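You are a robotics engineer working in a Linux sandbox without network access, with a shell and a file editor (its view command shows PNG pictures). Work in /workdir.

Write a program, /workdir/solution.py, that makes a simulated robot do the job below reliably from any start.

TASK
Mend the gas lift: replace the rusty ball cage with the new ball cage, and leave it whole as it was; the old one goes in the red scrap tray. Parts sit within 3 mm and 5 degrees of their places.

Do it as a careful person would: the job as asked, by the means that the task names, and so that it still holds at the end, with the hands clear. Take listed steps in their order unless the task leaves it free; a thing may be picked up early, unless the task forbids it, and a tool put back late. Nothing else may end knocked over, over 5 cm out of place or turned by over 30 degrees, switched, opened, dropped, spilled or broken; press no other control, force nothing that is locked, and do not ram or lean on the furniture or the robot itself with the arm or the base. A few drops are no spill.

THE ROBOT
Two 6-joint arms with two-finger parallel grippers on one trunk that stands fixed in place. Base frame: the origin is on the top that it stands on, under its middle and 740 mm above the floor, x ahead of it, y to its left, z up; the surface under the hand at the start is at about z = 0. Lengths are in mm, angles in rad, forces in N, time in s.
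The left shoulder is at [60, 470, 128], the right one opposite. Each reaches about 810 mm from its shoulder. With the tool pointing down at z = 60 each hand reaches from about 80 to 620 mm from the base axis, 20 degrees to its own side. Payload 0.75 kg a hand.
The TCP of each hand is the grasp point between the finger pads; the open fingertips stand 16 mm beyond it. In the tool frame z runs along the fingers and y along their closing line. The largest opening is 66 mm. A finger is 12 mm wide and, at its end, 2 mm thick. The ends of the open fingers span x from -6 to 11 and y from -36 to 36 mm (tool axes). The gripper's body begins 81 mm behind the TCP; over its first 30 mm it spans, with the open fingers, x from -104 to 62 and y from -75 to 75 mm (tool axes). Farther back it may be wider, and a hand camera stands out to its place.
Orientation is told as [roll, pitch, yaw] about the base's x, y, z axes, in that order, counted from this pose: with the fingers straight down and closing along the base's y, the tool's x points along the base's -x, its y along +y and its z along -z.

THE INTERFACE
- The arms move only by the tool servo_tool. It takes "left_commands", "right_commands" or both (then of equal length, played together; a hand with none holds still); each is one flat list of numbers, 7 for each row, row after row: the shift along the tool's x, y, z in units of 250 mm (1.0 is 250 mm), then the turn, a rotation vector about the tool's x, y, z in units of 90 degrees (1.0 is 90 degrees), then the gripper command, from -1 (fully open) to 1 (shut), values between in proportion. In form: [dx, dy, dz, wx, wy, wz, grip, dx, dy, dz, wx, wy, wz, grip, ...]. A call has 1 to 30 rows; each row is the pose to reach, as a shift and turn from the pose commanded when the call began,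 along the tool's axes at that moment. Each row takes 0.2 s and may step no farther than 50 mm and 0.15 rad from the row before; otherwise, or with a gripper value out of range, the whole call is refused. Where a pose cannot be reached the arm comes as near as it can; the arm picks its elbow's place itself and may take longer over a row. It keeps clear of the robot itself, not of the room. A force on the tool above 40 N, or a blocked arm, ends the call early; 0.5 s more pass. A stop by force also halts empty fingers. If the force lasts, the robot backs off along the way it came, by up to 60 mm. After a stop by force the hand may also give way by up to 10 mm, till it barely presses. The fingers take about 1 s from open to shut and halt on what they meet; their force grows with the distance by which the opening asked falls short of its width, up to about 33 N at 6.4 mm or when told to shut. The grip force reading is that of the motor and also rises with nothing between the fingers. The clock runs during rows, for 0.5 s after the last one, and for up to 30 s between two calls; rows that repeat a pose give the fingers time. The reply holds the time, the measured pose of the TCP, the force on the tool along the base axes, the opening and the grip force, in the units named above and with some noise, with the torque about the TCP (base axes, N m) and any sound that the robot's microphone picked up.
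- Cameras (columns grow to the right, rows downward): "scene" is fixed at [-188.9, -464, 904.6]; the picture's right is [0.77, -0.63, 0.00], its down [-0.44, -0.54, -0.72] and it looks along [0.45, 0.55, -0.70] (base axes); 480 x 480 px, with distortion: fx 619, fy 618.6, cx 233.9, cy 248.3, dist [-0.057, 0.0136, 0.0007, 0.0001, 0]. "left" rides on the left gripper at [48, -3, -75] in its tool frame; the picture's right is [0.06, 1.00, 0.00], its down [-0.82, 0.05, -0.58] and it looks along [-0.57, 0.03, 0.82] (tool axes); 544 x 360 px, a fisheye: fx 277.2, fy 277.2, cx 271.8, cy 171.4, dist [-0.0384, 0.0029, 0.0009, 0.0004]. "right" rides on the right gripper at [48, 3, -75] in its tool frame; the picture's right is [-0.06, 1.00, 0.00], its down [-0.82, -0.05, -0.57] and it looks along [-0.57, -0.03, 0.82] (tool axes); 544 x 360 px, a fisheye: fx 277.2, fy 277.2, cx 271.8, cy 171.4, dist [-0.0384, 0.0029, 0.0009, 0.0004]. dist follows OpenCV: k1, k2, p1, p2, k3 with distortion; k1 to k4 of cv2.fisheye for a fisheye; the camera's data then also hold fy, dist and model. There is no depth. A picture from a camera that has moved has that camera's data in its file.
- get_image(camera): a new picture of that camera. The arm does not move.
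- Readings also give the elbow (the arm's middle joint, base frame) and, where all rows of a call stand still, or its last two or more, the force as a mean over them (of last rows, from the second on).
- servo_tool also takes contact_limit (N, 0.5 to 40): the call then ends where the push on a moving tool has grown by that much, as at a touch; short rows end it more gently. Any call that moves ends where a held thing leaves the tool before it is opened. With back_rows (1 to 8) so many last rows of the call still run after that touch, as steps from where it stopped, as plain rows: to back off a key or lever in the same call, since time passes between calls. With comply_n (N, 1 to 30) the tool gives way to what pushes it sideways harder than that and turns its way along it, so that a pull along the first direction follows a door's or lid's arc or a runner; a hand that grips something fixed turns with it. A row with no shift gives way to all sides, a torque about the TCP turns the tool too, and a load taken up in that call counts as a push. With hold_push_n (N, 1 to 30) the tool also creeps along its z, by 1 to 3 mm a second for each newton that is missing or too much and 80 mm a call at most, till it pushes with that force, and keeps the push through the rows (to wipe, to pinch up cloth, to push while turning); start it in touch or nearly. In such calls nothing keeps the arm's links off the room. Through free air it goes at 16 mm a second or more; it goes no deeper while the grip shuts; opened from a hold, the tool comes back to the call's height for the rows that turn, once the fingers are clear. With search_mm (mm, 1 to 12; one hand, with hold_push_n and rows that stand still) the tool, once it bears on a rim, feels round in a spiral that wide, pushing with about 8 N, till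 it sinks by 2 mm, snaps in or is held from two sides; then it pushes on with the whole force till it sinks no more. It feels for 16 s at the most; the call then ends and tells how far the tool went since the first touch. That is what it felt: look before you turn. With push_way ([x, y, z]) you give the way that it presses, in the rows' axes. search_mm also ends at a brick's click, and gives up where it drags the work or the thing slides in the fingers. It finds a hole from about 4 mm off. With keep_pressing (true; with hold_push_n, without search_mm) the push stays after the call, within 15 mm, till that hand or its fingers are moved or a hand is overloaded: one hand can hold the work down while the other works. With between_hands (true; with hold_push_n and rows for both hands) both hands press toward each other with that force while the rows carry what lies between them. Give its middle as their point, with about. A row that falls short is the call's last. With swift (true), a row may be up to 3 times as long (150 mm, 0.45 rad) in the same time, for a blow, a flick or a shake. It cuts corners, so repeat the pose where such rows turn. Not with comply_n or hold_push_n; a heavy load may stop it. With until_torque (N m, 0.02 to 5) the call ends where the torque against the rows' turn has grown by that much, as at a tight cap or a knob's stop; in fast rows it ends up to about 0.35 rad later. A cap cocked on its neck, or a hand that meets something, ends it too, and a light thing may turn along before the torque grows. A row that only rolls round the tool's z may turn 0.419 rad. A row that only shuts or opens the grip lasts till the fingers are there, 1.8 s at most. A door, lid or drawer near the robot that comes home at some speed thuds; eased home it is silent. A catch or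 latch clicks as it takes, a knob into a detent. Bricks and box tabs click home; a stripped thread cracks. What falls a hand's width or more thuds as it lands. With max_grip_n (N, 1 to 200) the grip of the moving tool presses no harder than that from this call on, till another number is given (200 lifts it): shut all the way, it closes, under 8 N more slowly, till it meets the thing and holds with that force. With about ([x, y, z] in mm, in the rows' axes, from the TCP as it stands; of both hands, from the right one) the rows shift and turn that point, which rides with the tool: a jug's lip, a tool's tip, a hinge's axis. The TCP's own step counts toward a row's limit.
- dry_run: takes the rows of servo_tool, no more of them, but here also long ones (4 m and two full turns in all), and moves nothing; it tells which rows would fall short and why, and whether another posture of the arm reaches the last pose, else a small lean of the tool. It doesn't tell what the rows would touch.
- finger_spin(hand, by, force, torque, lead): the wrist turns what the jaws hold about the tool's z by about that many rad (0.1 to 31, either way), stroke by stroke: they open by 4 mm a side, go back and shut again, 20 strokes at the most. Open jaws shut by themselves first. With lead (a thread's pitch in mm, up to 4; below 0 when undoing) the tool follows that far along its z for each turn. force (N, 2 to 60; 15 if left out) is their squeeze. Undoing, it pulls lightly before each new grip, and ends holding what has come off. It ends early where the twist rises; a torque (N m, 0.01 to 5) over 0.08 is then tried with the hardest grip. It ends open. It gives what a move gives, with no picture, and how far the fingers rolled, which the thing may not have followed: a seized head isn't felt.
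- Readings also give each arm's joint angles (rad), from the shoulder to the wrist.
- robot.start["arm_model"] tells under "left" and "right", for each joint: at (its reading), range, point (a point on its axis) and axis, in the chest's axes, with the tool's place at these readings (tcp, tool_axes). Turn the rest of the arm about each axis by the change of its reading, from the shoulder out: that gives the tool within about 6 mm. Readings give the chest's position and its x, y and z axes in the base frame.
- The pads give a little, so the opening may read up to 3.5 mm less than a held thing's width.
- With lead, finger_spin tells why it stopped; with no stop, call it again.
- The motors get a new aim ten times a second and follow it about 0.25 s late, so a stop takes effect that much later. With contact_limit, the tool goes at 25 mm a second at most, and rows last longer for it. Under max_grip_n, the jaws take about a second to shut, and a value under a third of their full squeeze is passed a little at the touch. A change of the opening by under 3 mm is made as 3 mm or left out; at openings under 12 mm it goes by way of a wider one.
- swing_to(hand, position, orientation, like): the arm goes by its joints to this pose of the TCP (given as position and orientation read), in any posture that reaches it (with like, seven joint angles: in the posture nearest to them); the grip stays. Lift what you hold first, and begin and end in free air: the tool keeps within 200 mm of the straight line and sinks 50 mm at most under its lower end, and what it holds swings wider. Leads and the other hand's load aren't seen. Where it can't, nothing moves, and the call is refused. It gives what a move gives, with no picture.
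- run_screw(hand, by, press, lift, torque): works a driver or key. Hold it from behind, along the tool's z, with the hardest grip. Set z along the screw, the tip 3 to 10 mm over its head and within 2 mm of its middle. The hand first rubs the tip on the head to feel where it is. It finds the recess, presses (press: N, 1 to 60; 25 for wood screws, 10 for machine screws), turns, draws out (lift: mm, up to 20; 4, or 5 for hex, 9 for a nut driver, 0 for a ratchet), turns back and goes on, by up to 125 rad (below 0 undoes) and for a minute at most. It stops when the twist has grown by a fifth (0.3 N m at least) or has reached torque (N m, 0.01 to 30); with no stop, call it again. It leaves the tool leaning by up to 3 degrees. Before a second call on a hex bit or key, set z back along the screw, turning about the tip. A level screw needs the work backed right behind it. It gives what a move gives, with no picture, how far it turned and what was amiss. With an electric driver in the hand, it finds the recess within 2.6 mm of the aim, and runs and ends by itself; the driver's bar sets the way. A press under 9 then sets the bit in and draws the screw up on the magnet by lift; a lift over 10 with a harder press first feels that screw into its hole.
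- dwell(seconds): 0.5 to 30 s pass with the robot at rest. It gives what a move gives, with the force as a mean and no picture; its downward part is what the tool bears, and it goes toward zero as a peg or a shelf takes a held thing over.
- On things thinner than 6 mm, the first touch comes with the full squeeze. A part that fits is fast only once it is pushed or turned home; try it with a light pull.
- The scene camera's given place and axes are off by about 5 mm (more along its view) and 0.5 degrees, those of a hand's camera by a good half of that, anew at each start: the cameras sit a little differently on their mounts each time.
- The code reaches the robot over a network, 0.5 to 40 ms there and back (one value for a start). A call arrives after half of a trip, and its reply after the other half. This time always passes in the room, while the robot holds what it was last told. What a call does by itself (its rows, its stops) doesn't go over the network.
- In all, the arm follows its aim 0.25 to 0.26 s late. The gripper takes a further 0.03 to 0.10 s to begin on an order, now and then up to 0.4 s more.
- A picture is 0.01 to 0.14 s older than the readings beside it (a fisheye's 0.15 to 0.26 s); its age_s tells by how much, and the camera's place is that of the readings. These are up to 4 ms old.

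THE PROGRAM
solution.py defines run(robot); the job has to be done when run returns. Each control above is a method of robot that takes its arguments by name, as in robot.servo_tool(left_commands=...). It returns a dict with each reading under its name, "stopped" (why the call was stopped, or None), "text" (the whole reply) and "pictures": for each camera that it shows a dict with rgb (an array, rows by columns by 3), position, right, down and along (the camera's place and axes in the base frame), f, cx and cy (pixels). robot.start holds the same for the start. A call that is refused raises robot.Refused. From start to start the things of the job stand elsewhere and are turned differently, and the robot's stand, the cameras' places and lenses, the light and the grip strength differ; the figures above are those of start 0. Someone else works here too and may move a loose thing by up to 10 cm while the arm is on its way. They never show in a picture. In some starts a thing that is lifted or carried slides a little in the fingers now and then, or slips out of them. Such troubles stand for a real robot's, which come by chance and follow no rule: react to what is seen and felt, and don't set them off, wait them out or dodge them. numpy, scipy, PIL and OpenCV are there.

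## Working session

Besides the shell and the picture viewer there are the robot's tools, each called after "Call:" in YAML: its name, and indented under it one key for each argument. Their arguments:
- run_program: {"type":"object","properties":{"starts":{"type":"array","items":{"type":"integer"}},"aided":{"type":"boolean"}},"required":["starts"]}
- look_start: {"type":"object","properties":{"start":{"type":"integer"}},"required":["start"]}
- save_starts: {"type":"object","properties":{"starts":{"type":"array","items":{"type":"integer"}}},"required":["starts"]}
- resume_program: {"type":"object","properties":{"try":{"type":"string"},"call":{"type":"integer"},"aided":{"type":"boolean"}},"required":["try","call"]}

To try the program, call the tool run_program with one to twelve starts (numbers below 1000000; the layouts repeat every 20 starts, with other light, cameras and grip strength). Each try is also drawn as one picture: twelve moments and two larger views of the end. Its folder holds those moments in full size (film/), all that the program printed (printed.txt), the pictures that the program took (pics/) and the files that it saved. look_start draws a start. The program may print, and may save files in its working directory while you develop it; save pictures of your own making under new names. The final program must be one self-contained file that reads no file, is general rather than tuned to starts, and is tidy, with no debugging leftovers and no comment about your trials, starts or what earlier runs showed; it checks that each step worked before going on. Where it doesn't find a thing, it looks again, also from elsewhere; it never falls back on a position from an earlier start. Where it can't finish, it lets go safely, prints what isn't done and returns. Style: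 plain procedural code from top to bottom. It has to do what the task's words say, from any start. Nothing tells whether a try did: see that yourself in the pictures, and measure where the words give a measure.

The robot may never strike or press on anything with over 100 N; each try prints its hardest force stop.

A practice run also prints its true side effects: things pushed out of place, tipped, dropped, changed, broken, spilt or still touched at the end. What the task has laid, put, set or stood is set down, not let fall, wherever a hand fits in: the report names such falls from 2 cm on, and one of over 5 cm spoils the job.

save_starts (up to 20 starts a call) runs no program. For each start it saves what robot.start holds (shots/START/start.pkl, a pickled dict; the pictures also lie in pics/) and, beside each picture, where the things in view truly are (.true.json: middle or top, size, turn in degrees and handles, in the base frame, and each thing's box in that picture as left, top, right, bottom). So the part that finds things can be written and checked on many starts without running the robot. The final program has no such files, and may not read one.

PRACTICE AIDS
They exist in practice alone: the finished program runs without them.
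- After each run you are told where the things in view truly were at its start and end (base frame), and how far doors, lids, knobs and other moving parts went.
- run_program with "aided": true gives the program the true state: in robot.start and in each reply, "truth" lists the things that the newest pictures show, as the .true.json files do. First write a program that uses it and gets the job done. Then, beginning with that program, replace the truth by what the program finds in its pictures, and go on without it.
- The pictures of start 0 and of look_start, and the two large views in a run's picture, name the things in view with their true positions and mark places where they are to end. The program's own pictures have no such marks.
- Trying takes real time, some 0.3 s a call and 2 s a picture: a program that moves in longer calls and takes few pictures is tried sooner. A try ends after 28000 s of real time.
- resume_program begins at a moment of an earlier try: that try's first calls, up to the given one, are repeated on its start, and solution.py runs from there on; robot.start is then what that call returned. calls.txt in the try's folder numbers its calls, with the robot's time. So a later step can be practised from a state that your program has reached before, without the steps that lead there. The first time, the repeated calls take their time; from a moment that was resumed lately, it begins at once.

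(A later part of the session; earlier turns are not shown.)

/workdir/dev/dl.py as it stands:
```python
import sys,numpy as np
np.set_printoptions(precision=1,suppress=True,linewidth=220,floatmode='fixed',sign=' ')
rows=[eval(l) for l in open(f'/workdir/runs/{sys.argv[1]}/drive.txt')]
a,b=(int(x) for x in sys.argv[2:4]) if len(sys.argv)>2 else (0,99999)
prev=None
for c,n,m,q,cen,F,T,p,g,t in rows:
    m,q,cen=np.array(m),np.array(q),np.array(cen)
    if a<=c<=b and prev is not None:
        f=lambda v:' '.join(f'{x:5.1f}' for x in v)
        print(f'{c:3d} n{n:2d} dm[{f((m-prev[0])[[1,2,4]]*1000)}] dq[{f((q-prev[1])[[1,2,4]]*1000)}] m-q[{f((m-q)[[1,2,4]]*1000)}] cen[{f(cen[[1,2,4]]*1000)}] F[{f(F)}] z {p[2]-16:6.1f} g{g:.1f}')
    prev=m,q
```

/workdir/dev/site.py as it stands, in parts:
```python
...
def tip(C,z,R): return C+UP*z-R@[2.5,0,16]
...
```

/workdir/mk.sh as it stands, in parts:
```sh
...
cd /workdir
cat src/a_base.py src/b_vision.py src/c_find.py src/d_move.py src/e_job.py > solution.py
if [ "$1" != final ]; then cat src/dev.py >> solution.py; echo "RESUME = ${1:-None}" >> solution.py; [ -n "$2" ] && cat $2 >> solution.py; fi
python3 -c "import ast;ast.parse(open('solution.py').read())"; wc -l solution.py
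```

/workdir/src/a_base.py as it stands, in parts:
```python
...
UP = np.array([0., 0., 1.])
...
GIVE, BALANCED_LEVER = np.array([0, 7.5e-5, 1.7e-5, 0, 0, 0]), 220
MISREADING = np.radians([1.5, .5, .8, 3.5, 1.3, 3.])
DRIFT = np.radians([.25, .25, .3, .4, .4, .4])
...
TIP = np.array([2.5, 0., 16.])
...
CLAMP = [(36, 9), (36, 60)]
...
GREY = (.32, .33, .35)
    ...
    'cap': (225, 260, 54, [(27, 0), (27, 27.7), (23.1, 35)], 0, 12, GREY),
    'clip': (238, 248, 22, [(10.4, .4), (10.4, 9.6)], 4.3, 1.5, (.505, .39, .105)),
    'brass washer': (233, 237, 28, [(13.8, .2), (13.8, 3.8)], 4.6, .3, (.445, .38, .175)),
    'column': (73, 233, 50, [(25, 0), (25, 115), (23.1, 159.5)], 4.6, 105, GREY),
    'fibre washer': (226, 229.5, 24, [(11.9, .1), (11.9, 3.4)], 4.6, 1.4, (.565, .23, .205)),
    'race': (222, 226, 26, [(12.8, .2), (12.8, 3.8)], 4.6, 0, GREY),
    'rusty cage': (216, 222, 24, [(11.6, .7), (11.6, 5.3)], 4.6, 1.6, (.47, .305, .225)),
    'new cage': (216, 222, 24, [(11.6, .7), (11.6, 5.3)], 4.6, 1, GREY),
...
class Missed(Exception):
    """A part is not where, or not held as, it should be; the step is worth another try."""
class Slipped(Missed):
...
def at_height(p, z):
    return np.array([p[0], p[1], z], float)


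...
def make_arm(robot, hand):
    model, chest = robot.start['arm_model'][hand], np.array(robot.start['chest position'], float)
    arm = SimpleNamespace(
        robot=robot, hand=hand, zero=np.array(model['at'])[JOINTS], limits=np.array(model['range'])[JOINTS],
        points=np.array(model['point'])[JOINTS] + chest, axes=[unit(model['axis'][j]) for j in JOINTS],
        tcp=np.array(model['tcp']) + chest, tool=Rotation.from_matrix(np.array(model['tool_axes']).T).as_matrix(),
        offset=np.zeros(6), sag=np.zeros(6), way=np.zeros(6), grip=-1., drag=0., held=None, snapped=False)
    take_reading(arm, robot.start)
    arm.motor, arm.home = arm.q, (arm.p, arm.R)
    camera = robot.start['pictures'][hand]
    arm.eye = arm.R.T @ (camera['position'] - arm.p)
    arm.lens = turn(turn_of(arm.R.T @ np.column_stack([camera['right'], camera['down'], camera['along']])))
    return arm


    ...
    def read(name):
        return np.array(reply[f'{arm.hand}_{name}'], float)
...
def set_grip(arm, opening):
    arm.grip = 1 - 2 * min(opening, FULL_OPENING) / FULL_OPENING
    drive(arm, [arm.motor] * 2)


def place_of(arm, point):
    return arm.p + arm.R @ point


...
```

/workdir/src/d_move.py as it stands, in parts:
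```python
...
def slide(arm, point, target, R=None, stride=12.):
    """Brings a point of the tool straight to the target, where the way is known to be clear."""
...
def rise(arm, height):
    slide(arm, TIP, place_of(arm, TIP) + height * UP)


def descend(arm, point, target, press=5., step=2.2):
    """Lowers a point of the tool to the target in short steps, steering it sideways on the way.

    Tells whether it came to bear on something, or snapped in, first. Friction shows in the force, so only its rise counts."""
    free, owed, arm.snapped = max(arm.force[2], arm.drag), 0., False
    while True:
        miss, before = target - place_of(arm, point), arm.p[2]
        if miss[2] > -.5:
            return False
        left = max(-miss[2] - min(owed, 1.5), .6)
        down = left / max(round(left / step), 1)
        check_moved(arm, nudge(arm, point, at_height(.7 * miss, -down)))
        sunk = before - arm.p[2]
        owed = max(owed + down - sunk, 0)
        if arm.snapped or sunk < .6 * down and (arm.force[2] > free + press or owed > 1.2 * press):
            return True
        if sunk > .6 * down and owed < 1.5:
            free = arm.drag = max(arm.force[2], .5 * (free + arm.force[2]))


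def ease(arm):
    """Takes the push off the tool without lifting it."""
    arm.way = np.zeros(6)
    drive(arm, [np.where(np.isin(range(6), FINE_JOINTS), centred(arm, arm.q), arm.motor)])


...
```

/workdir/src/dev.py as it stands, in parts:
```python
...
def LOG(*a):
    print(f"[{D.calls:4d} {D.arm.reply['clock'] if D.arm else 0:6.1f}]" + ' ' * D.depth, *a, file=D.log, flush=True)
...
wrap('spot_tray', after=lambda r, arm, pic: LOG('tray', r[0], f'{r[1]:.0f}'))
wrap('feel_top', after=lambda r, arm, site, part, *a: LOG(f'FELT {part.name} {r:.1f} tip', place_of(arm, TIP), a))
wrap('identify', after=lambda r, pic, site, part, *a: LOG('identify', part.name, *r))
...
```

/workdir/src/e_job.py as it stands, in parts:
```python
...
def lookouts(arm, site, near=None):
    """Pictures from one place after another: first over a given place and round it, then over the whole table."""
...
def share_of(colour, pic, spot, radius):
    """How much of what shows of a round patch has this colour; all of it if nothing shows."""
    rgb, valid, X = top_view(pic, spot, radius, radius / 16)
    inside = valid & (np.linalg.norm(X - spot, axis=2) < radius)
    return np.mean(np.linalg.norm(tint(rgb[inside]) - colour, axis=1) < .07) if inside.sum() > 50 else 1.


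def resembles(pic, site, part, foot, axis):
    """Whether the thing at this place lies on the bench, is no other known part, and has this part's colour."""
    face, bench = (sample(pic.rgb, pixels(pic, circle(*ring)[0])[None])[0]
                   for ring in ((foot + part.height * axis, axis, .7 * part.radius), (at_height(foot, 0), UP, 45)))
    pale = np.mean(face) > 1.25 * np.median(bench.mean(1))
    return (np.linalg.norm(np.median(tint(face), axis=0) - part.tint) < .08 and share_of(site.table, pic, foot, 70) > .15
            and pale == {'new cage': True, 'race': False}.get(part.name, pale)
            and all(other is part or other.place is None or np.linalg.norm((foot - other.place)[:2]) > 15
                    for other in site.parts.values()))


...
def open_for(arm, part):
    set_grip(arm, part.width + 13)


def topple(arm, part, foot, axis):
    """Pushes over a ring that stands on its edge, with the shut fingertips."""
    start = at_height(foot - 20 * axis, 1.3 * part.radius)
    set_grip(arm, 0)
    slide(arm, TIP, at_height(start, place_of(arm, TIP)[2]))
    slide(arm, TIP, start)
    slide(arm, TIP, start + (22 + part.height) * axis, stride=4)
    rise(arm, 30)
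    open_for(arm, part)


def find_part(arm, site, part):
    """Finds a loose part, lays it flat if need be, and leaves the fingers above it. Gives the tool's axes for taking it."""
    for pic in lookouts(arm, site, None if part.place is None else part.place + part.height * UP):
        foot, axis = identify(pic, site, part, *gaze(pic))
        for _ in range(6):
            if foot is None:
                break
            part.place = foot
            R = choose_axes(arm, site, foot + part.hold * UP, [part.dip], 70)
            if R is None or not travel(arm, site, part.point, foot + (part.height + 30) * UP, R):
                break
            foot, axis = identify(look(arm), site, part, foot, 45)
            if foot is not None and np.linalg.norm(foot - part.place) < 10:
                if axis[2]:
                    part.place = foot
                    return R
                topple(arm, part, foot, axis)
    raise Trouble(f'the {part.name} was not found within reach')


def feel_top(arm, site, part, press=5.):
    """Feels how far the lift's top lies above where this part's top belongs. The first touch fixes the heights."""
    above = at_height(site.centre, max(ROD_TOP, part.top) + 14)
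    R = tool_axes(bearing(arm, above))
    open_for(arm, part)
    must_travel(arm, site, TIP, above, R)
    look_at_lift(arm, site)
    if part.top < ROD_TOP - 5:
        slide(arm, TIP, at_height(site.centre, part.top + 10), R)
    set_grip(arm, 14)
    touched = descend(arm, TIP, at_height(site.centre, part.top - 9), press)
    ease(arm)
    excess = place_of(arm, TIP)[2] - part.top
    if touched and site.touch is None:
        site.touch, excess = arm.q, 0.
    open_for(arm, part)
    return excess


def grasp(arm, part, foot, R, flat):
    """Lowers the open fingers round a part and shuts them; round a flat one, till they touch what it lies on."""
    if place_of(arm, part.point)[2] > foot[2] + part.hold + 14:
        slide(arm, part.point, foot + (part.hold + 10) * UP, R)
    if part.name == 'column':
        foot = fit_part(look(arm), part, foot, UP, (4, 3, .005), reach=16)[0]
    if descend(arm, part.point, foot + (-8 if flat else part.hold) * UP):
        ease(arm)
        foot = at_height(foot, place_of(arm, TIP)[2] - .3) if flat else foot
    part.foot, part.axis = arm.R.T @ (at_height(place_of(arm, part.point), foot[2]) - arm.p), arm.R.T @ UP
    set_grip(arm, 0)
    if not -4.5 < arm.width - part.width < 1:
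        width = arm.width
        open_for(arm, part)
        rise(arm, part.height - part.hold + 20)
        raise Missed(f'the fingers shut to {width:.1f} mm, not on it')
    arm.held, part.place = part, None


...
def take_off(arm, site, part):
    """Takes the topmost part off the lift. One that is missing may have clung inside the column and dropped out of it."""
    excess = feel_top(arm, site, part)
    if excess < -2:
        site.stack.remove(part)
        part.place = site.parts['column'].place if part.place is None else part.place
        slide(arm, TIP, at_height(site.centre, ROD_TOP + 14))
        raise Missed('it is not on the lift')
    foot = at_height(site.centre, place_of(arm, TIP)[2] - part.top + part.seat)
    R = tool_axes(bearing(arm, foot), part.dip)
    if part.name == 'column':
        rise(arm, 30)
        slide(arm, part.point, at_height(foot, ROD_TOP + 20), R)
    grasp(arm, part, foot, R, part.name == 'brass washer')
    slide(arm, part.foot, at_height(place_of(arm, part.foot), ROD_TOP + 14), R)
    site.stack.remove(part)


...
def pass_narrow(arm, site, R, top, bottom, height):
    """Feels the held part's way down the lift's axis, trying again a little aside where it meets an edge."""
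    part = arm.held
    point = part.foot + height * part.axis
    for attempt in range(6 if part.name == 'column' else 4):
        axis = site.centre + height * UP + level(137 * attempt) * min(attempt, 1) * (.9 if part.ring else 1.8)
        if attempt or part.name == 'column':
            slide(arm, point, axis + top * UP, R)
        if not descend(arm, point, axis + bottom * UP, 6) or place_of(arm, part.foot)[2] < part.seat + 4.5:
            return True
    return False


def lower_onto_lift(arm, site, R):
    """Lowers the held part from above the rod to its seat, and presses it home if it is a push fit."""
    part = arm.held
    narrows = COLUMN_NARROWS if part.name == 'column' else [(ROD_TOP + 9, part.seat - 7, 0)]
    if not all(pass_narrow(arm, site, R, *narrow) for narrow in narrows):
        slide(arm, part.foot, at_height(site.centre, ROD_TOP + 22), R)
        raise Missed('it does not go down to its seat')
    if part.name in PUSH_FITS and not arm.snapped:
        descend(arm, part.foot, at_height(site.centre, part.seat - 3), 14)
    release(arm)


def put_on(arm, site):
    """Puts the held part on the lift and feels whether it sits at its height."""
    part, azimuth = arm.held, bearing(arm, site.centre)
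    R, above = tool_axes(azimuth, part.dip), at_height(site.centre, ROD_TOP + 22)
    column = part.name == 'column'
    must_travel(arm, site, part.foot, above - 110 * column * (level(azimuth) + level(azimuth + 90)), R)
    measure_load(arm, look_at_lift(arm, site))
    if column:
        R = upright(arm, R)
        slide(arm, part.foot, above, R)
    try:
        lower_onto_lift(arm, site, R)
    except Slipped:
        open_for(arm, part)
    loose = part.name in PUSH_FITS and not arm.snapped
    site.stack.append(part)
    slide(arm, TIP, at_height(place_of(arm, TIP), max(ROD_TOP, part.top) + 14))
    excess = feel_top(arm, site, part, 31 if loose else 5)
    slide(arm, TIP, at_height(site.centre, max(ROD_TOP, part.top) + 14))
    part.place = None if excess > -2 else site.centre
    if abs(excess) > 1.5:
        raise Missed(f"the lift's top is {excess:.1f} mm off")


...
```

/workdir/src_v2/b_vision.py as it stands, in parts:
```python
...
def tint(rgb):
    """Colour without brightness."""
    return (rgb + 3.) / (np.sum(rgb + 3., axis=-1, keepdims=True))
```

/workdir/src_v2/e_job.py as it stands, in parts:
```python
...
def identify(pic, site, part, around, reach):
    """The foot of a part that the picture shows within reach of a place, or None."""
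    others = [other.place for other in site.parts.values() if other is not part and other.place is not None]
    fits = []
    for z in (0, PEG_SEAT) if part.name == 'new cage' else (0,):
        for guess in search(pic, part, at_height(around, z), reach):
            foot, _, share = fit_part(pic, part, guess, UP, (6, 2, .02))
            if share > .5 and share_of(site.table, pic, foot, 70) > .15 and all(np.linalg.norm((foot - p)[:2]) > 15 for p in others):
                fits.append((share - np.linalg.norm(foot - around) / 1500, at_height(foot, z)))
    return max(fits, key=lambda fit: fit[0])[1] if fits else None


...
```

```bash
cd /workdir && for r in 026_start5 026_start9 023_start2 023_start9 023_start1 023_start5; do echo $r; grep -E "descended|grip|=====|ease" runs/$r/log.txt | sed 's/  */ /g; s/\[ /[/g' | awk '/=====/{n=$4} /descended/{d=$0} /grip 0/{print n, "|", d, "|", $0}' | sed -E 's/\[[0-9]+ [0-9.]+\] //g' | cut -c1-150 | head -8; done; for r in 026_start5 026_start9; do grep -E -B1 "grip 14" runs/$r/log.txt | sed 's/  */ /g; s/\[ /[/g' | cut -c1-110; done; grep -E "nudge|=====|heard" runs/022_start0/log.txt | sed 's/  */ /g; s/\[ /[/g' | tail -42 | cut -c1-120
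```

```text
026_start5
cap | descended False miss [-0.4 -0.4 -0.2] | grip 0 -> 52.9 tip [250.0 -115.2 238.2] F [2.0 2.6 1.3]
clip | descended False miss [-0.4 -0.6 0.0] | grip 0 -> 19.9 tip [249.7 -115.9 239.7] F [0.9 2.8 5.8]
brass | descended True miss [-0.2 0.1 7.6] | grip 0 -> 24.9 tip [249.7 -114.9 233.1] F [1.5 0.1 1.8]
column | descended False miss [-0.4 0.1 -0.5] | grip 0 -> 49.6 tip [250.7 -112.6 174.9] F [3.9 4.9 4.5]
026_start9
cap | descended False miss [-0.6 -0.4 -0.3] | grip 0 -> 52.4 tip [221.7 -87.7 238.3] F [4.1 9.5 9.7]
clip | descended False miss [0.6 -0.0 0.3] | grip 0 -> 19.5 tip [221.5 -86.8 237.9] F [2.1 4.0 12.7]
brass | descended True miss [-0.7 0.7 8.1] | grip 0 -> 25.1 tip [221.2 -87.0 233.0] F [1.4 2.4 4.5]
column | descended False miss [-0.7 -0.0 0.2] | grip 0 -> 49.0 tip [221.7 -85.9 173.6] F [1.1 3.1 0.4]
023_start2
cap | descended False miss [0.7 -0.1 0.4] | grip 0 -> 52.9 tip [290.3 -86.1 237.2] F [1.8 4.8 6.1]
clip | descended False miss [0.8 -0.2 -0.3] | grip 0 -> 20.2 tip [289.9 -85.9 238.9] F [4.5 4.0 5.6]
brass | descended True miss [0.1 1.4 10.9] | grip 0 -> 24.9 tip [290.0 -84.7 236.1] F [-2.0 -4.0 0.0]
brass | descended True miss [-0.7 0.7 11.0] | grip 0 -> 26.1 tip [289.3 -85.1 236.1] F [-0.8 -2.4 -0.3]
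column | descended False miss [-0.2 -0.0 -0.1] | grip 0 -> 49.6 tip [292.2 -84.3 175.0] F [3.1 1.0 6.0]
fibre | descended False miss [0.2 0.2 0.4] | grip 0 -> 22.8 tip [290.3 -85.9 227.5] F [3.0 7.0 3.2]
race | descended False miss [1.6 1.4 -0.7] | grip 0 -> 23.4 tip [291.6 -83.7 221.3] F [3.6 7.8 2.6]
rusty | descended False miss [0.4 0.0 -0.2] | grip 0 -> 22.0 tip [289.8 -85.9 217.8] F [4.1 6.9 3.8]
023_start9
cap | descended False miss [1.4 0.1 -0.4] | grip 0 -> 52.8 tip [214.6 -88.1 236.5] F [5.8 6.7 4.9]
clip | descended False miss [-0.4 0.1 -0.3] | grip 0 -> 19.6 tip [214.1 -85.5 239.2] F [5.6 7.9 5.2]
brass | descended True miss [0.2 0.5 8.5] | grip 0 -> 25.1 tip [212.3 -85.9 234.1] F [-2.9 -7.6 0.7]
brass | descended True miss [0.2 1.0 7.3] | grip 0 -> 24.9 tip [212.2 -84.5 232.7] F [0.2 -0.3 -0.3]
brass | descended True miss [-0.1 0.2 7.7] | grip 0 -> 25.1 tip [211.6 -85.1 232.8] F [-2.4 -5.6 0.0]
brass | descended True miss [-0.2 -0.2 8.1] | grip 0 -> 25.1 tip [212.3 -85.8 233.2] F [0.3 0.2 0.8]
brass | descended True miss [-0.5 -0.5 7.6] | grip 0 -> 24.9 tip [212.2 -87.0 233.0] F [1.1 2.8 1.2]
brass | descended True miss [0.0 0.2 8.2] | grip 0 -> 25.1 tip [211.8 -85.5 233.3] F [0.3 1.9 0.5]
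023_start1
cap | descended False miss [0.1 -0.3 -0.3] | grip 0 -> 51.2 tip [360.0 -160.1 236.5] F [5.9 5.5 6.3]
clip | descended False miss [-0.2 -0.2 0.3] | grip 0 -> 20.8 tip [360.2 -159.5 239.5] F [7.5 6.9 11.6]
brass | descended True miss [0.1 0.3 7.8] | grip 0 -> 26.8 tip [360.2 -160.6 233.2] F [-1.4 -0.5 0.6]
column | descended False miss [-0.7 -1.2 -1.0] | grip 0 -> 48.1 tip [359.5 -161.0 171.5] F [2.4 1.6 -0.4]
fibre | descended False miss [-0.5 0.4 0.1] | grip 0 -> 7.8 tip [359.3 -160.7 227.1] F [2.3 4.5 5.1]
fibre | descended False miss [0.0 -0.0 -0.2] | grip 0 -> 7.8 tip [359.3 -160.7 226.8] F [5.6 7.6 5.6]
fibre | descended False miss [-0.6 0.8 -0.8] | grip 0 -> 7.8 tip [359.4 -160.4 226.3] F [5.3 3.8 2.5]
fibre | descended False miss [-0.3 -0.5 0.4] | grip 0 -> 7.8 tip [358.9 -161.3 227.3] F [4.1 5.2 5.1]
023_start5
cap | descended False miss [0.1 -0.1 -0.8] | grip 0 -> 52.9 tip [249.4 -115.7 236.3] F [-1.1 -1.1 -0.3]
clip | descended False miss [-0.2 -0.2 -0.5] | grip 0 -> 19.9 tip [249.4 -115.3 238.9] F [3.3 3.9 5.6]
brass | descended True miss [-0.7 0.1 7.7] | grip 0 -> 24.9 tip [249.0 -115.7 232.9] F [1.8 3.0 1.2]
brass | descended True miss [-0.0 0.0 7.7] | grip 0 -> 24.9 tip [248.8 -116.6 233.3] F [-2.8 -5.3 -0.5]
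brass | descended True miss [-0.1 0.4 8.2] | grip 0 -> 24.9 tip [249.6 -114.2 233.4] F [0.7 0.3 0.0]
brass | descended True miss [-0.2 0.6 7.2] | grip 0 -> 24.9 tip [249.2 -114.4 232.4] F [1.9 4.0 3.2]
brass | descended True miss [-0.2 0.3 7.3] | grip 0 -> 25.8 tip [249.4 -114.1 232.3] F [1.0 3.0 4.0]
column | descended False miss [0.0 -0.4 0.2] | grip 0 -> 49.6 tip [250.1 -113.3 175.0] F [2.2 2.9 0.8]
[9 13.4] fit_lift 0.89 moves tip by [0.4 -0.1 -0.7] off [-0.8 -0.0 -0.2 4.4 -0.1 -1.5] [250.3 -115.3]
[10 15.0] grip 14 -> 13.7 tip [252.9 -112.7 270.2] F [1.3 2.9 2.6]
--
[41 53.1] fit_lift 0.64 moves tip by [-0.4 -0.2 -1.7] off [-0.8 -0.1 0.2 4.4 -0.3 -1.6] [250.1 -115.3]
[42 54.4] grip 14 -> 13.7 tip [250.1 -116.5 264.9] F [0.4 1.5 4.7]
--
[74 90.7] slide [250.1 -115.1 247.0] miss [0.7 0.6 -2.0] F [1.9 5.5 6.3]
[75 92.0] grip 14 -> 14.6 tip [251.3 -114.5 244.6] F [2.9 7.1 4.9]
--
[107 128.8] slide [250.1 -115.1 243.0] miss [-0.7 0.6 -0.1] F [1.9 4.2 3.1]
[108 130.4] grip 14 -> 13.7 tip [249.4 -115.3 242.8] F [-2.8 -3.6 -2.7]
--
[149 181.7] slide [250.1 -115.1 239.5] miss [-0.1 1.4 -3.2] F [4.0 6.1 5.1]
[150 182.8] grip 14 -> 13.7 tip [250.6 -113.6 234.5] F [3.6 7.2 5.1]
[7 8.9] fit_lift 0.77 moves tip by [-3.7 2.1 -0.5] off [-0.3 -0.5 0.1 0.5 -1.0 4.3] [222.1 -87.3]
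[8 10.8] grip 14 -> 14.4 tip [222.6 -88.2 268.0] F [2.2 4.6 1.7]
--
[40 49.2] fit_lift 0.63 moves tip by [-0.4 0.6 -1.8] off [-0.3 -0.5 0.5 0.7 -1.4 4.6] [221.6 -86.9]
[41 50.4] grip 14 -> 13.9 tip [222.4 -88.7 266.7] F [-0.8 -1.0 1.1]
--
[78 90.3] slide [221.6 -86.9 247.0] miss [0.9 1.9 -1.6] F [2.8 9.6 5.6]
[79 91.4] grip 14 -> 13.5 tip [222.8 -86.0 245.4] F [-1.9 -2.2 -2.3]
--
[111 127.5] slide [221.6 -86.9 243.0] miss [0.3 0.1 -0.1] F [2.5 7.3 5.4]
[112 129.1] grip 14 -> 13.7 tip [221.9 -86.9 242.6] F [2.2 5.3 5.1]
--
[149 177.5] slide [221.6 -86.9 239.5] miss [0.8 2.6 -5.3] F [4.1 8.1 5.2]
[150 178.6] grip 14 -> 14.1 tip [222.2 -84.8 234.0] F [2.9 7.4 4.5]
[409 496.2] nudge [0.3 0.1 -2.1] -> [290.0 -156.7 240.0] F [5.6 5.8 7.8] w 19.6
[410 496.9] nudge [0.1 0.1 -2.2] -> [290.1 -156.7 239.6] F [5.3 6.7 10.8] w 19.6
[411 497.7] nudge [0.0 0.0 -2.0] -> [290.2 -156.6 239.5] F [4.4 7.2 12.0] w 19.6
[412 498.4] nudge [-0.0 -0.0 -2.0] -> [290.3 -156.9 239.3] F [4.7 7.5 13.6] w 19.6
[413 499.1] nudge [-0.1 0.2 -1.9] -> [290.1 -157.1 239.2] F [5.4 6.1 15.6] w 19.6
[414 499.9] nudge [0.1 0.3 -1.9] -> [290.1 -157.0 239.1] F [5.6 5.8 16.0] w 19.6
[415 500.6] nudge [0.0 0.2 -1.9] -> [290.1 -156.8 239.0] F [6.1 5.6 17.2] w 19.6
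[416 501.3] nudge [0.1 0.1 -1.8] -> [290.1 -156.7 239.0] F [5.2 6.0 19.4] w 19.6
[417 501.3] TEXT ['heard: snap']
[417 502.0] nudge [0.0 0.0 -1.8] -> [290.5 -157.0 238.2] F [5.6 5.4 20.1] w 19.6
[418 502.8] nudge [-0.2 0.2 -2.4] -> [290.6 -157.0 238.3] F [6.3 7.0 22.5] w 19.6
[419 503.5] nudge [-0.3 0.2 -2.4] -> [290.5 -157.0 238.3] F [5.1 6.7 25.0] w 19.6
[420 504.2] nudge [-0.3 0.2 -2.4] -> [290.5 -157.0 238.3] F [6.7 7.0 26.8] w 19.6
[421 504.9] nudge [-0.2 0.3 -2.4] -> [290.5 -157.0 238.2] F [6.0 5.9 27.9] w 19.6
[422 505.7] nudge [-0.2 0.2 -2.3] -> [290.5 -157.0 237.8] F [8.0 6.5 32.9] w 19.6
[425 509.7] ===== cap put_on real 169
[432 520.1] nudge [0.7 0.5 -2.0] -> [309.2 -468.5 18.8] F [3.8 -0.7 1.4] w 65.9
[433 520.9] nudge [-0.6 -0.8 -2.0] -> [308.2 -469.3 17.4] F [5.1 0.6 0.5] w 65.9
[434 521.6] nudge [0.0 -0.3 -2.0] -> [308.8 -470.9 15.4] F [2.9 -0.7 1.5] w 65.9
[435 522.3] nudge [-0.4 0.8 -2.0] -> [308.5 -469.5 13.4] F [4.5 -1.5 -0.4] w 65.9
[436 523.0] nudge [-0.2 -0.1 -0.6] -> [308.2 -469.7 13.2] F [3.3 0.6 0.7] w 65.9
[437 523.8] nudge [0.1 0.0 -0.6] -> [308.9 -469.9 13.1] F [3.7 1.4 2.0] w 65.9
[438 524.5] nudge [-0.4 0.1 -0.6] -> [307.5 -469.4 11.4] F [4.6 -1.2 0.7] w 65.9
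[445 536.7] nudge [-1.6 -0.7 -2.2] -> [290.2 -156.4 237.1] F [3.7 2.8 1.8] w 52.2
[446 537.5] nudge [-0.0 -0.2 -2.2] -> [289.9 -156.5 234.4] F [4.5 5.7 3.9] w 52.2
[447 538.2] nudge [0.2 -0.1 -2.2] -> [290.6 -155.8 232.9] F [3.8 5.7 4.6] w 52.2
[448 538.9] nudge [-0.3 -0.6 -2.2] -> [290.2 -156.1 231.2] F [2.3 2.5 1.8] w 52.2
[449 539.6] nudge [-0.1 -0.4 -2.2] -> [289.8 -157.6 227.5] F [2.8 6.2 4.5] w 52.2
[450 540.4] nudge [0.2 0.6 -2.1] -> [289.6 -157.2 227.0] F [4.2 4.6 6.4] w 52.2
[451 541.1] nudge [0.4 0.4 -2.2] -> [289.8 -156.6 226.3] F [4.5 5.3 10.2] w 52.2
[452 541.8] nudge [0.2 -0.1 -1.9] -> [290.2 -156.8 225.5] F [2.4 5.6 12.7] w 52.2
[453 542.5] nudge [-0.0 0.1 -2.5] -> [290.3 -156.7 225.5] F [4.0 5.9 14.0] w 52.2
[454 543.3] nudge [-0.1 0.0 -2.5] -> [290.3 -156.6 225.5] F [4.6 5.5 16.0] w 52.2
[455 543.3] TEXT ['heard: snap']
[455 544.0] nudge [-0.1 -0.1 -2.5] -> [290.0 -156.8 224.8] F [4.5 5.0 17.0] w 52.2
[456 544.7] nudge [0.1 0.1 -2.1] -> [290.0 -156.7 224.8] F [5.5 5.7 19.9] w 52.2
[457 545.5] nudge [0.1 0.0 -2.1] -> [290.0 -156.7 224.8] F [5.5 5.9 21.9] w 52.2
[458 546.2] nudge [0.1 -0.0 -2.1] -> [290.0 -156.6 224.7] F [2.4 4.8 23.4] w 52.2
[459 546.9] nudge [0.1 -0.1 -2.1] -> [290.1 -156.4 224.6] F [2.3 5.0 24.1] w 52.2
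[460 547.6] nudge [0.0 -0.2 -2.0] -> [290.3 -156.4 224.4] F [3.7 7.1 27.0] w 52.2
[461 548.4] nudge [-0.1 -0.2 -1.9] -> [290.4 -156.5 222.8] F [3.7 6.9 26.3] w 52.2
[462 549.1] nudge [-0.1 -0.1 -2.3] -> [290.4 -156.6 222.2] F [2.5 7.4 28.8] w 52.2
```

```bash
cd /workdir && cp -r src src_v3 && python3 - <<'E'
import re
def sub(path,a,b):
    s=open(path).read(); assert s.count(a)==1,(path,a,s.count(a)); open(path,'w').write(s.replace(a,b))
d='src/d_move.py'; e='src/e_job.py'; A='src/a_base.py'
sub(d,'''def descend(arm, point, target, press=5., step=2.2):
    """Lowers a point of the tool to the target in short steps, steering it sideways on the way.

    Tells whether it came to bear on something, or snapped in, first. Friction shows in the force, so only its rise counts."""
    free, owed, arm.snapped = max(arm.force[2], arm.drag), 0., False
''','''def descend(arm, point, target, press=6., step=2.2):
    """Lowers a point of the tool to the target in short steps, steering it sideways on the way.

    Tells whether it came to bear on something, or snapped in, first. Friction shows in the force, so what counts is
    the force's rise together with the way that the tool owes its commands."""
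    free, owed, arm.snapped = max(arm.force[2], FRICTION), 0., False
''')
sub(d,'''        if arm.snapped or sunk < .6 * down and (arm.force[2] > free + press or owed > 1.2 * press):
            return True
        if sunk > .6 * down and owed < 1.5:
            free = arm.drag = max(arm.force[2], .5 * (free + arm.force[2]))
''','''        if arm.snapped or sunk < .6 * down and arm.force[2] - free + owed / 2 > press:
            return True
        if sunk > .6 * down and arm.force[2] < free + 2:
            free, owed = max(arm.force[2], (free + arm.force[2]) / 2), min(owed, 1)
''')
sub(A,"grip=-1., drag=0., held","grip=-1., held")
sub(A,"MISREADING =","FRICTION = 6.\nMISREADING =")
sub(A,"4.3, 1.5, (.505","4.3, 2, (.505")
sub(A,"4.6, 1.4, (.565","4.6, 1.6, (.565")
sub(A,"[(12.8, .2), (12.8, 3.8)], 4.6, 0, GREY","[(12.8, .2), (12.8, 3.8)], 4.6, .4, GREY")
sub(A,"4.6, 1.6, (.47,","4.6, 2, (.47,")
sub(e,'''    return (np.linalg.norm(np.median(tint(face), axis=0) - part.tint) < .08 and share_of(site.table, pic, foot, 70) > .15
            and pale == {'new cage': True, 'race': False}.get(part.name, pale)
            and all(other is part or other.place is None or np.linalg.norm((foot - other.place)[:2]) > 15
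                    for other in site.parts.values()))
''','''    others = [other.place for other in site.parts.values()
              if other is not part and other.ring == part.ring and other.place is not None]
    return (np.linalg.norm(np.median(tint(face), axis=0) - part.tint) < .08 and share_of(site.table, pic, foot, 70) > .15
            and pale == {'new cage': True, 'race': False}.get(part.name, pale)
            and all(np.linalg.norm((foot - place)[:2]) > 15 for place in others)
            and np.linalg.norm((foot - site.centre)[:2]) > CLAMP[0][0])
''')
sub(e,'''    for pic in lookouts(arm, site, None if part.place is None else part.place + part.height * UP):
        foot, axis''','''    expected = part.place
    for pic in lookouts(arm, site, None if expected is None else expected + part.height * UP):
        foot, axis''')
sub(e,'''                topple(arm, part, foot, axis)
    raise''','''                topple(arm, part, foot, axis)
        part.place = expected
    raise''')
sub(e,"def feel_top(arm, site, part, press=5.):","def feel_top(arm, site, part, press=6.):")
sub(e,'''        slide(arm, TIP, at_height(site.centre, part.top + 10), R)
    set_grip(arm, 14)
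    touched = descend(arm, TIP, at_height(site.centre, part.top - 9), press)
    ease(arm)
    excess = place_of(arm, TIP)[2] - part.top
    if touched and site.touch is None:
        site.touch, excess = arm.q, 0.
    open_for(arm, part)
    return excess
''','''        slide(arm, TIP, at_height(site.centre, part.top + 13), R)
    set_grip(arm, 14)
    touched = descend(arm, TIP, at_height(site.centre, part.top - 9), press)
    height, posture = place_of(arm, TIP)[2], arm.q
    ease(arm)
    open_for(arm, part)
    if site.touch is None:
        if not touched or abs(height - part.top) > 7:
            raise Missed('its top is not felt where it is seen')
        site.touch = posture
        return height, 0.
    return height, height - part.top
''')
sub(e,'''    """Feels how far the lift's top lies above where this part's top belongs. The first touch fixes the heights."""''',
'''    """Feels the height of the lift's top, and how far that is above this part's place. The first touch fixes the heights."""''')
sub(e,'''    excess = feel_top(arm, site, part)
    if excess < -2:''','''    height, excess = feel_top(arm, site, part)
    if excess < -2:''')
sub(e,"foot = at_height(site.centre, place_of(arm, TIP)[2] - part.top + part.seat)","foot = at_height(site.centre, height - part.top + part.seat)")
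sub(e,"excess = feel_top(arm, site, part, 31 if loose else 5)","excess = feel_top(arm, site, part, 44 if loose else 6)[1]")
sub(e,'''    if place_of(arm, part.point)[2] > foot[2] + part.hold + 14:
        slide(arm, part.point, foot + (part.hold + 10) * UP, R)''','''    if place_of(arm, part.point)[2] > foot[2] + part.hold + 18:
        slide(arm, part.point, foot + (part.hold + 12) * UP, R)''')
sub(e,'''    if not -4.5 < arm.width - part.width < 1:
        width = arm.width
        open_for(arm, part)
        rise(arm, part.height - part.hold + 20)
        raise Missed(f'the fingers shut to {width:.1f} mm, not on it')
''','''    width, too_deep = arm.width, foot[2] + part.hold - place_of(arm, part.point)[2]
    if not -4.5 < width - part.width < 1 or part.ring and not flat and too_deep > 1.2:
        open_for(arm, part)
        rise(arm, part.height - part.hold + 20)
        raise Missed(f'the fingers did not shut squarely on it ({width:.1f} mm)')
''')
sub(e,"axis + bottom * UP, 6)","axis + bottom * UP, 7)")
sub(e,"part.seat - 3), 14)","part.seat - 3), 22)")
sub('src/dev.py',"LOG(f'FELT {part.name} {r:.1f} tip'","LOG(f'FELT {part.name} {r[1]:.1f} at {r[0]:.1f} tip'")
E
./mk.sh; cat > dev/sm.sh <<'E'
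#!/bin/bash
# sm.sh run : one-line-per-step summary of each start's log
for d in /workdir/runs/$1_start*; do echo "## $(basename $d)"; grep -E "=====|FELT|GRASPED|PRINT|STOPPED|TEXT|TOPPLE" $d/log.txt | sed -E 's/^\[ *([0-9]+) +[0-9.]+\] /\1 /; s/ real [0-9]+//; s/ at [0-9.]+ tip.*//; s/GRASPED [a-z ]+ w ([0-9.]+) tip-foot \[ *([-0-9.]+) +([-0-9.]+) +([-0-9.]+)\]/G \1@\4/; s/FELT [a-z ]+ /F /; s/TEXT //; s/PRINT //; s/heard: //; s/; trying again//' | awk '/=====/{printf "\n%s", $0; next} {$1=""; printf " |%s", $0} END{print ""}' | sed 's/===== //' | cut -c1-${2:-260}; done
E
chmod +x dev/sm.sh
```

```text
1183 solution.py
```

Call:
run_program:
  starts: [0,2,5,1]
  aided: true

```text
start 0: the program ran to its end; ended at 806 s after 737 calls; force stops 0; side effects: none; picture: runs/028_start0/film.png
truly, at the start (base frame, mm): new ball cage middle [167.0, 12.0, 22.0], turned -90.0 degrees; outer column middle [287.0, -157.0, 153.0], turned -90.0 degrees; column end cap middle [287.0, -157.0, 243.0], turned -90.0 degrees; red scrap tray top [313.0, -16.0, 4.0], turned -108.0 degrees; arm pad middle [342.0, 378.0, 37.0], turned -90.0 degrees; pad plate middle [420.0, 378.0, 21.0], turned -90.0 degrees; armrest leaflet middle [566.0, 533.0, 133.0], turned -90.0 degrees; armrest column middle [367.0, 764.0, 105.0], turned -90.0 degrees; height trigger middle [227.0, 738.0, 31.0], turned -90.0 degrees; post collar middle [292.0, 778.0, 24.0], turned -90.0 degrees
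truly, at the end (base frame, mm): new ball cage middle [287.0, -158.0, 219.0], turned -107.0 degrees; outer column middle [287.0, -157.0, 153.0], turned -83.0 degrees; column end cap middle [287.0, -157.0, 243.0], turned -87.0 degrees; rusty ball cage middle [310.0, -18.0, 7.0], turned -142.0 degrees; red scrap tray top [313.0, -21.0, 4.0], turned -108.0 degrees; arm pad middle [342.0, 378.0, 37.0], turned -90.0 degrees; pad plate middle [420.0, 378.0, 21.0], turned -90.0 degrees; armrest leaflet middle [566.0, 533.0, 133.0], turned -90.0 degrees; armrest column middle [367.0, 764.0, 105.0], turned -90.0 degrees; height trigger middle [227.0, 738.0, 31.0], turned -90.0 degrees; post collar middle [292.0, 778.0, 24.0], turned -90.0 degrees
fibre washer: it is not on the lift; trying again
new cage: the fingers did not shut squarely on it (22.2 mm); trying again
Done: the new ball cage is in, the lift is whole, and the rusty cage lies in the scrap tray.

start 2: the program ran to its end; ended at 889 s after 866 calls; force stops 0; side effects: none; picture: runs/028_start2/film.png
truly, at the start (base frame, mm): new ball cage middle [167.0, 83.0, 22.0], turned -90.0 degrees; outer column middle [287.0, -87.0, 153.0], turned -90.0 degrees; column end cap middle [287.0, -86.0, 243.0], turned -90.0 degrees; red scrap tray top [287.0, 102.0, 4.0], turned -59.0 degrees; arm pad middle [342.0, 449.0, 37.0], turned -90.0 degrees; pad plate middle [420.0, 449.0, 21.0], turned -90.0 degrees; armrest leaflet middle [566.0, 604.0, 133.0], turned -90.0 degrees; armrest column middle [367.0, 835.0, 105.0], turned -90.0 degrees
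truly, at the end (base frame, mm): new ball cage middle [287.0, -86.0, 219.0], turned -106.0 degrees; outer column middle [287.0, -86.0, 153.0], turned -86.0 degrees; column end cap middle [287.0, -86.0, 243.0], turned -89.0 degrees; rusty ball cage middle [284.0, 99.0, 7.0], turned -110.0 degrees; red scrap tray top [287.0, 102.0, 4.0], turned -59.0 degrees; arm pad middle [342.0, 449.0, 37.0], turned -90.0 degrees; pad plate middle [420.0, 449.0, 21.0], turned -90.0 degrees; armrest leaflet middle [566.0, 604.0, 133.0], turned -90.0 degrees; armrest column middle [367.0, 835.0, 105.0], turned -90.0 degrees
clip: the fingers did not shut squarely on it (0.0 mm); trying again
fibre washer: it is not on the lift; trying again
brass washer: the lift's top is 6.1 mm off; trying again
Done: the new ball cage is in, the lift is whole, and the rusty cage lies in the scrap tray.

start 5: the program ran to its end; ended at 881 s after 824 calls; force stops 0; side effects: none; picture: runs/028_start5/film.png
truly, at the start (base frame, mm): new ball cage middle [132.0, 47.0, 22.0], turned -90.0 degrees; outer column middle [252.0, -122.0, 153.0], turned -90.0 degrees; column end cap middle [252.0, -122.0, 243.0], turned -90.0 degrees; red scrap tray top [238.0, 99.0, 4.0], turned -76.0 degrees; arm pad middle [307.0, 413.0, 37.0], turned -90.0 degrees; pad plate middle [385.0, 413.0, 21.0], turned -90.0 degrees; armrest leaflet middle [531.0, 568.0, 133.0], turned -90.0 degrees; armrest column middle [332.0, 799.0, 105.0], turned -90.0 degrees; height trigger middle [192.0, 773.0, 31.0], turned -90.0 degrees
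truly, at the end (base frame, mm): new ball cage middle [252.0, -122.0, 219.0], turned -133.0 degrees; outer column middle [252.0, -121.0, 153.0], turned -87.0 degrees; column end cap middle [252.0, -121.0, 243.0], turned -91.0 degrees; rusty ball cage middle [239.0, 81.0, 7.0], turned -104.0 degrees; red scrap tray top [238.0, 100.0, 4.0], turned -76.0 degrees; arm pad middle [307.0, 413.0, 37.0], turned -90.0 degrees; pad plate middle [385.0, 413.0, 21.0], turned -90.0 degrees; armrest leaflet middle [531.0, 568.0, 133.0], turned -90.0 degrees; armrest column middle [332.0, 799.0, 105.0], turned -90.0 degrees; height trigger middle [192.0, 773.0, 31.0], turned -90.0 degrees
fibre washer: it is not on the lift; trying again
race: it slipped out of the fingers; trying again
rusty cage: the fingers did not shut squarely on it (22.1 mm); trying again
rusty cage: the fingers did not shut squarely on it (21.3 mm); trying again
Done: the new ball cage is in, the lift is whole, and the rusty cage lies in the scrap tray.

start 1: the program ran to its end; ended at 859 s after 828 calls; force stops 0; side effects: none; picture: runs/028_start1/film.png
truly, at the start (base frame, mm): new ball cage middle [238.0, 12.0, 22.0], turned -90.0 degrees; outer column middle [358.0, -157.0, 153.0], turned -90.0 degrees; column end cap middle [358.0, -157.0, 243.0], turned -90.0 degrees; red scrap tray top [366.0, -19.0, 4.0], turned -95.0 degrees; arm pad middle [413.0, 378.0, 37.0], turned -90.0 degrees; pad plate middle [491.0, 378.0, 21.0], turned -90.0 degrees; height trigger middle [298.0, 738.0, 31.0], turned -90.0 degrees; armrest column middle [438.0, 764.0, 105.0], turned -90.0 degrees; armrest leaflet middle [637.0, 533.0, 133.0], turned -90.0 degrees; post collar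 middle [363.0, 778.0, 24.0], turned -90.0 degrees
truly, at the end (base frame, mm): new ball cage middle [358.0, -157.0, 219.0], turned -112.0 degrees; outer column middle [358.0, -157.0, 153.0], turned -87.0 degrees; column end cap middle [358.0, -157.0, 243.0], turned -106.0 degrees; rusty ball cage middle [373.0, -14.0, 7.0], turned -90.0 degrees; red scrap tray top [366.0, -19.0, 4.0], turned -95.0 degrees; arm pad middle [413.0, 378.0, 37.0], turned -90.0 degrees; pad plate middle [491.0, 378.0, 21.0], turned -90.0 degrees; height trigger middle [298.0, 738.0, 31.0], turned -90.0 degrees; armrest column middle [438.0, 764.0, 105.0], turned -90.0 degrees; armrest leaflet middle [637.0, 533.0, 133.0], turned -90.0 degrees; post collar middle [363.0, 778.0, 24.0], turned -90.0 degrees
fibre washer: it is not on the lift; trying again
race: the fingers did not shut squarely on it (24.7 mm); trying again
new cage: the fingers did not shut squarely on it (21.3 mm); trying again
Done: the new ball cage is in, the lift is whole, and the rusty cage lies in the scrap tray.
```

```bash
cd /workdir; cp -r src src_v4; dev/sm.sh 028
```

```text
## 028_start0

4 cap park | F 0.0 | G 52.2@11.8 | ['pop']
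36 clip park | F -0.1 | G 20.7@0.9 | ['pop']
72 brass washer park | F 0.0 | G 26.6@0.3
105 column park | F -0.1 | G 49.2@105.2 | ['thud']
144 fibre washer park | F -4.1 | fibre washer: it is not on the lift
160 column park | G 49.2@105.8 | G 22.9@0.5
217 race park | F -0.6 | G 24.4@0.7
248 rusty cage scrap | F -0.4 | G 22.6@2.3
286 new cage put_on | new cage: the fingers did not shut squarely on it (22.2 mm) | G 21.8@1.1 | F -0.2
366 race put_on | G 22.9@0.3 | F -0.5
433 fibre washer put_on | G 22.9@1.3 | F -0.4
493 column put_on | G 49.2@106.2 | F -0.2
561 brass washer put_on | G 26.3@0.8 | F -0.3
617 clip put_on | G 20.0@0.8 | ['snap'] | F -0.0
675 cap put_on | G 52.2@12.0 | ['snap'] | F -0.2 | Done: the new ball cage is in, the lift is whole, and the rusty cage lies in the scrap tray.
## 028_start1

4 cap park | F 0.0 | G 51.2@12.0 | ['pop']
40 clip park | F 0.1 | G 20.8@1.0 | ['pop']
76 brass washer park | F -0.1 | G 26.8@0.3
112 column park | F -0.1 | G 48.1@104.6
150 fibre washer park | F -4.0 | fibre washer: it is not on the lift
166 column park | G 48.1@103.8 | G 22.6@0.8
224 race park | F -0.6 | race: the fingers did not shut squarely on it (24.7 mm) | F -0.4 | G 24.7@0.7
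277 rusty cage scrap | F -0.3 | G 22.6@2.2
318 new cage put_on | new cage: the fingers did not shut squarely on it (21.3 mm) | G 21.3@0.4 | F -0.3
396 race put_on | G 24.7@0.1 | F -0.5
460 fibre washer put_on | G 22.4@0.3 | F -0.5
523 column put_on | G 48.1@105.4 | F -0.2
614 brass washer put_on | G 26.8@0.4 | F 0.0
669 clip put_on | G 19.5@0.2 | ['snap'] | F -0.1
748 cap put_on | G 52.8@11.7 | ['snap'] | F 0.2 | Done: the new ball cage is in, the lift is whole, and the rusty cage lies in the scrap tray.
## 028_start2

4 cap park | F 0.0 | G 52.8@12.2 | ['pop']
39 clip park | F 13.7 | clip: the fingers did not shut squarely on it (0.0 mm) | F 0.3 | G 20.4@2.0 | ['pop']
88 brass washer park | F -0.1 | G 26.1@0.4
120 column park | F 0.1 | G 49.6@104.9 | ['thud']
159 fibre washer park | F -3.7 | fibre washer: it is not on the lift
173 column park | G 49.6@106.1 | G 22.4@0.8
231 race park | F -0.2 | G 24.6@-0.0
261 rusty cage scrap | F -0.3 | G 22.6@2.1
297 new cage put_on | G 22.3@-0.2 | F -0.1
361 race put_on | G 24.4@0.1 | F -0.4
440 fibre washer put_on | G 22.0@0.5 | F -0.1
500 column put_on | G 49.6@106.8 | F -0.1
592 brass washer put_on | G 25.9@0.9 | F 6.1 | brass washer: the lift's top is 6.1 mm off | F -0.1 | G 25.9@0.4 | F -0.0
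707 clip put_on | G 19.5@0.6 | ['snap'] | F 0.0
769 cap put_on | G 52.8@11.3 | ['snap'] | F 0.2 | Done: the new ball cage is in, the lift is whole, and the rusty cage lies in the scrap tray.
## 028_start5

6 cap park | F 0.0 | G 52.9@10.3 | ['pop']
39 clip park | F 0.2 | G 19.9@2.1 | ['pop']
74 brass washer park | F -0.0 | G 25.8@0.4
108 column park | F -0.1 | G 49.6@104.7
150 fibre washer park | F -3.9 | fibre washer: it is not on the lift
166 column park | G 49.6@106.2 | G 23.0@0.5
225 race park | F -0.3 | G 23.0@0.6 | STOPPED stopped in row 7 (right hand): the held thing left the tool; the commanded pose is now the measured one | race: it slipped out of the fingers | F -0.4 | G 23.0@0.5
278 rusty cage scrap | F 0.0 | rusty cage: the fingers did not shut squarely on it (22.1 mm) | F -0.1 | rusty cage: the fingers did not shut squarely on it (21.3 mm) | F -0.1 | G 21.3@1.8
363 new cage put_on | G 22.4@0.6 | F -0.1
426 race put_on | G 23.0@0.6 | F -0.2
488 fibre washer put_on | G 21.6@0.5 | F -0.1
550 column put_on | G 49.8@104.2 | F -0.0
629 brass washer put_on | G 24.9@0.2 | F 0.1
698 clip put_on | G 19.6@0.2 | ['snap'] | F 0.4
756 cap put_on | G 52.9@11.7 | ['snap'] | F 0.1 | Done: the new ball cage is in, the lift is whole, and the rusty cage lies in the scrap tray.
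```

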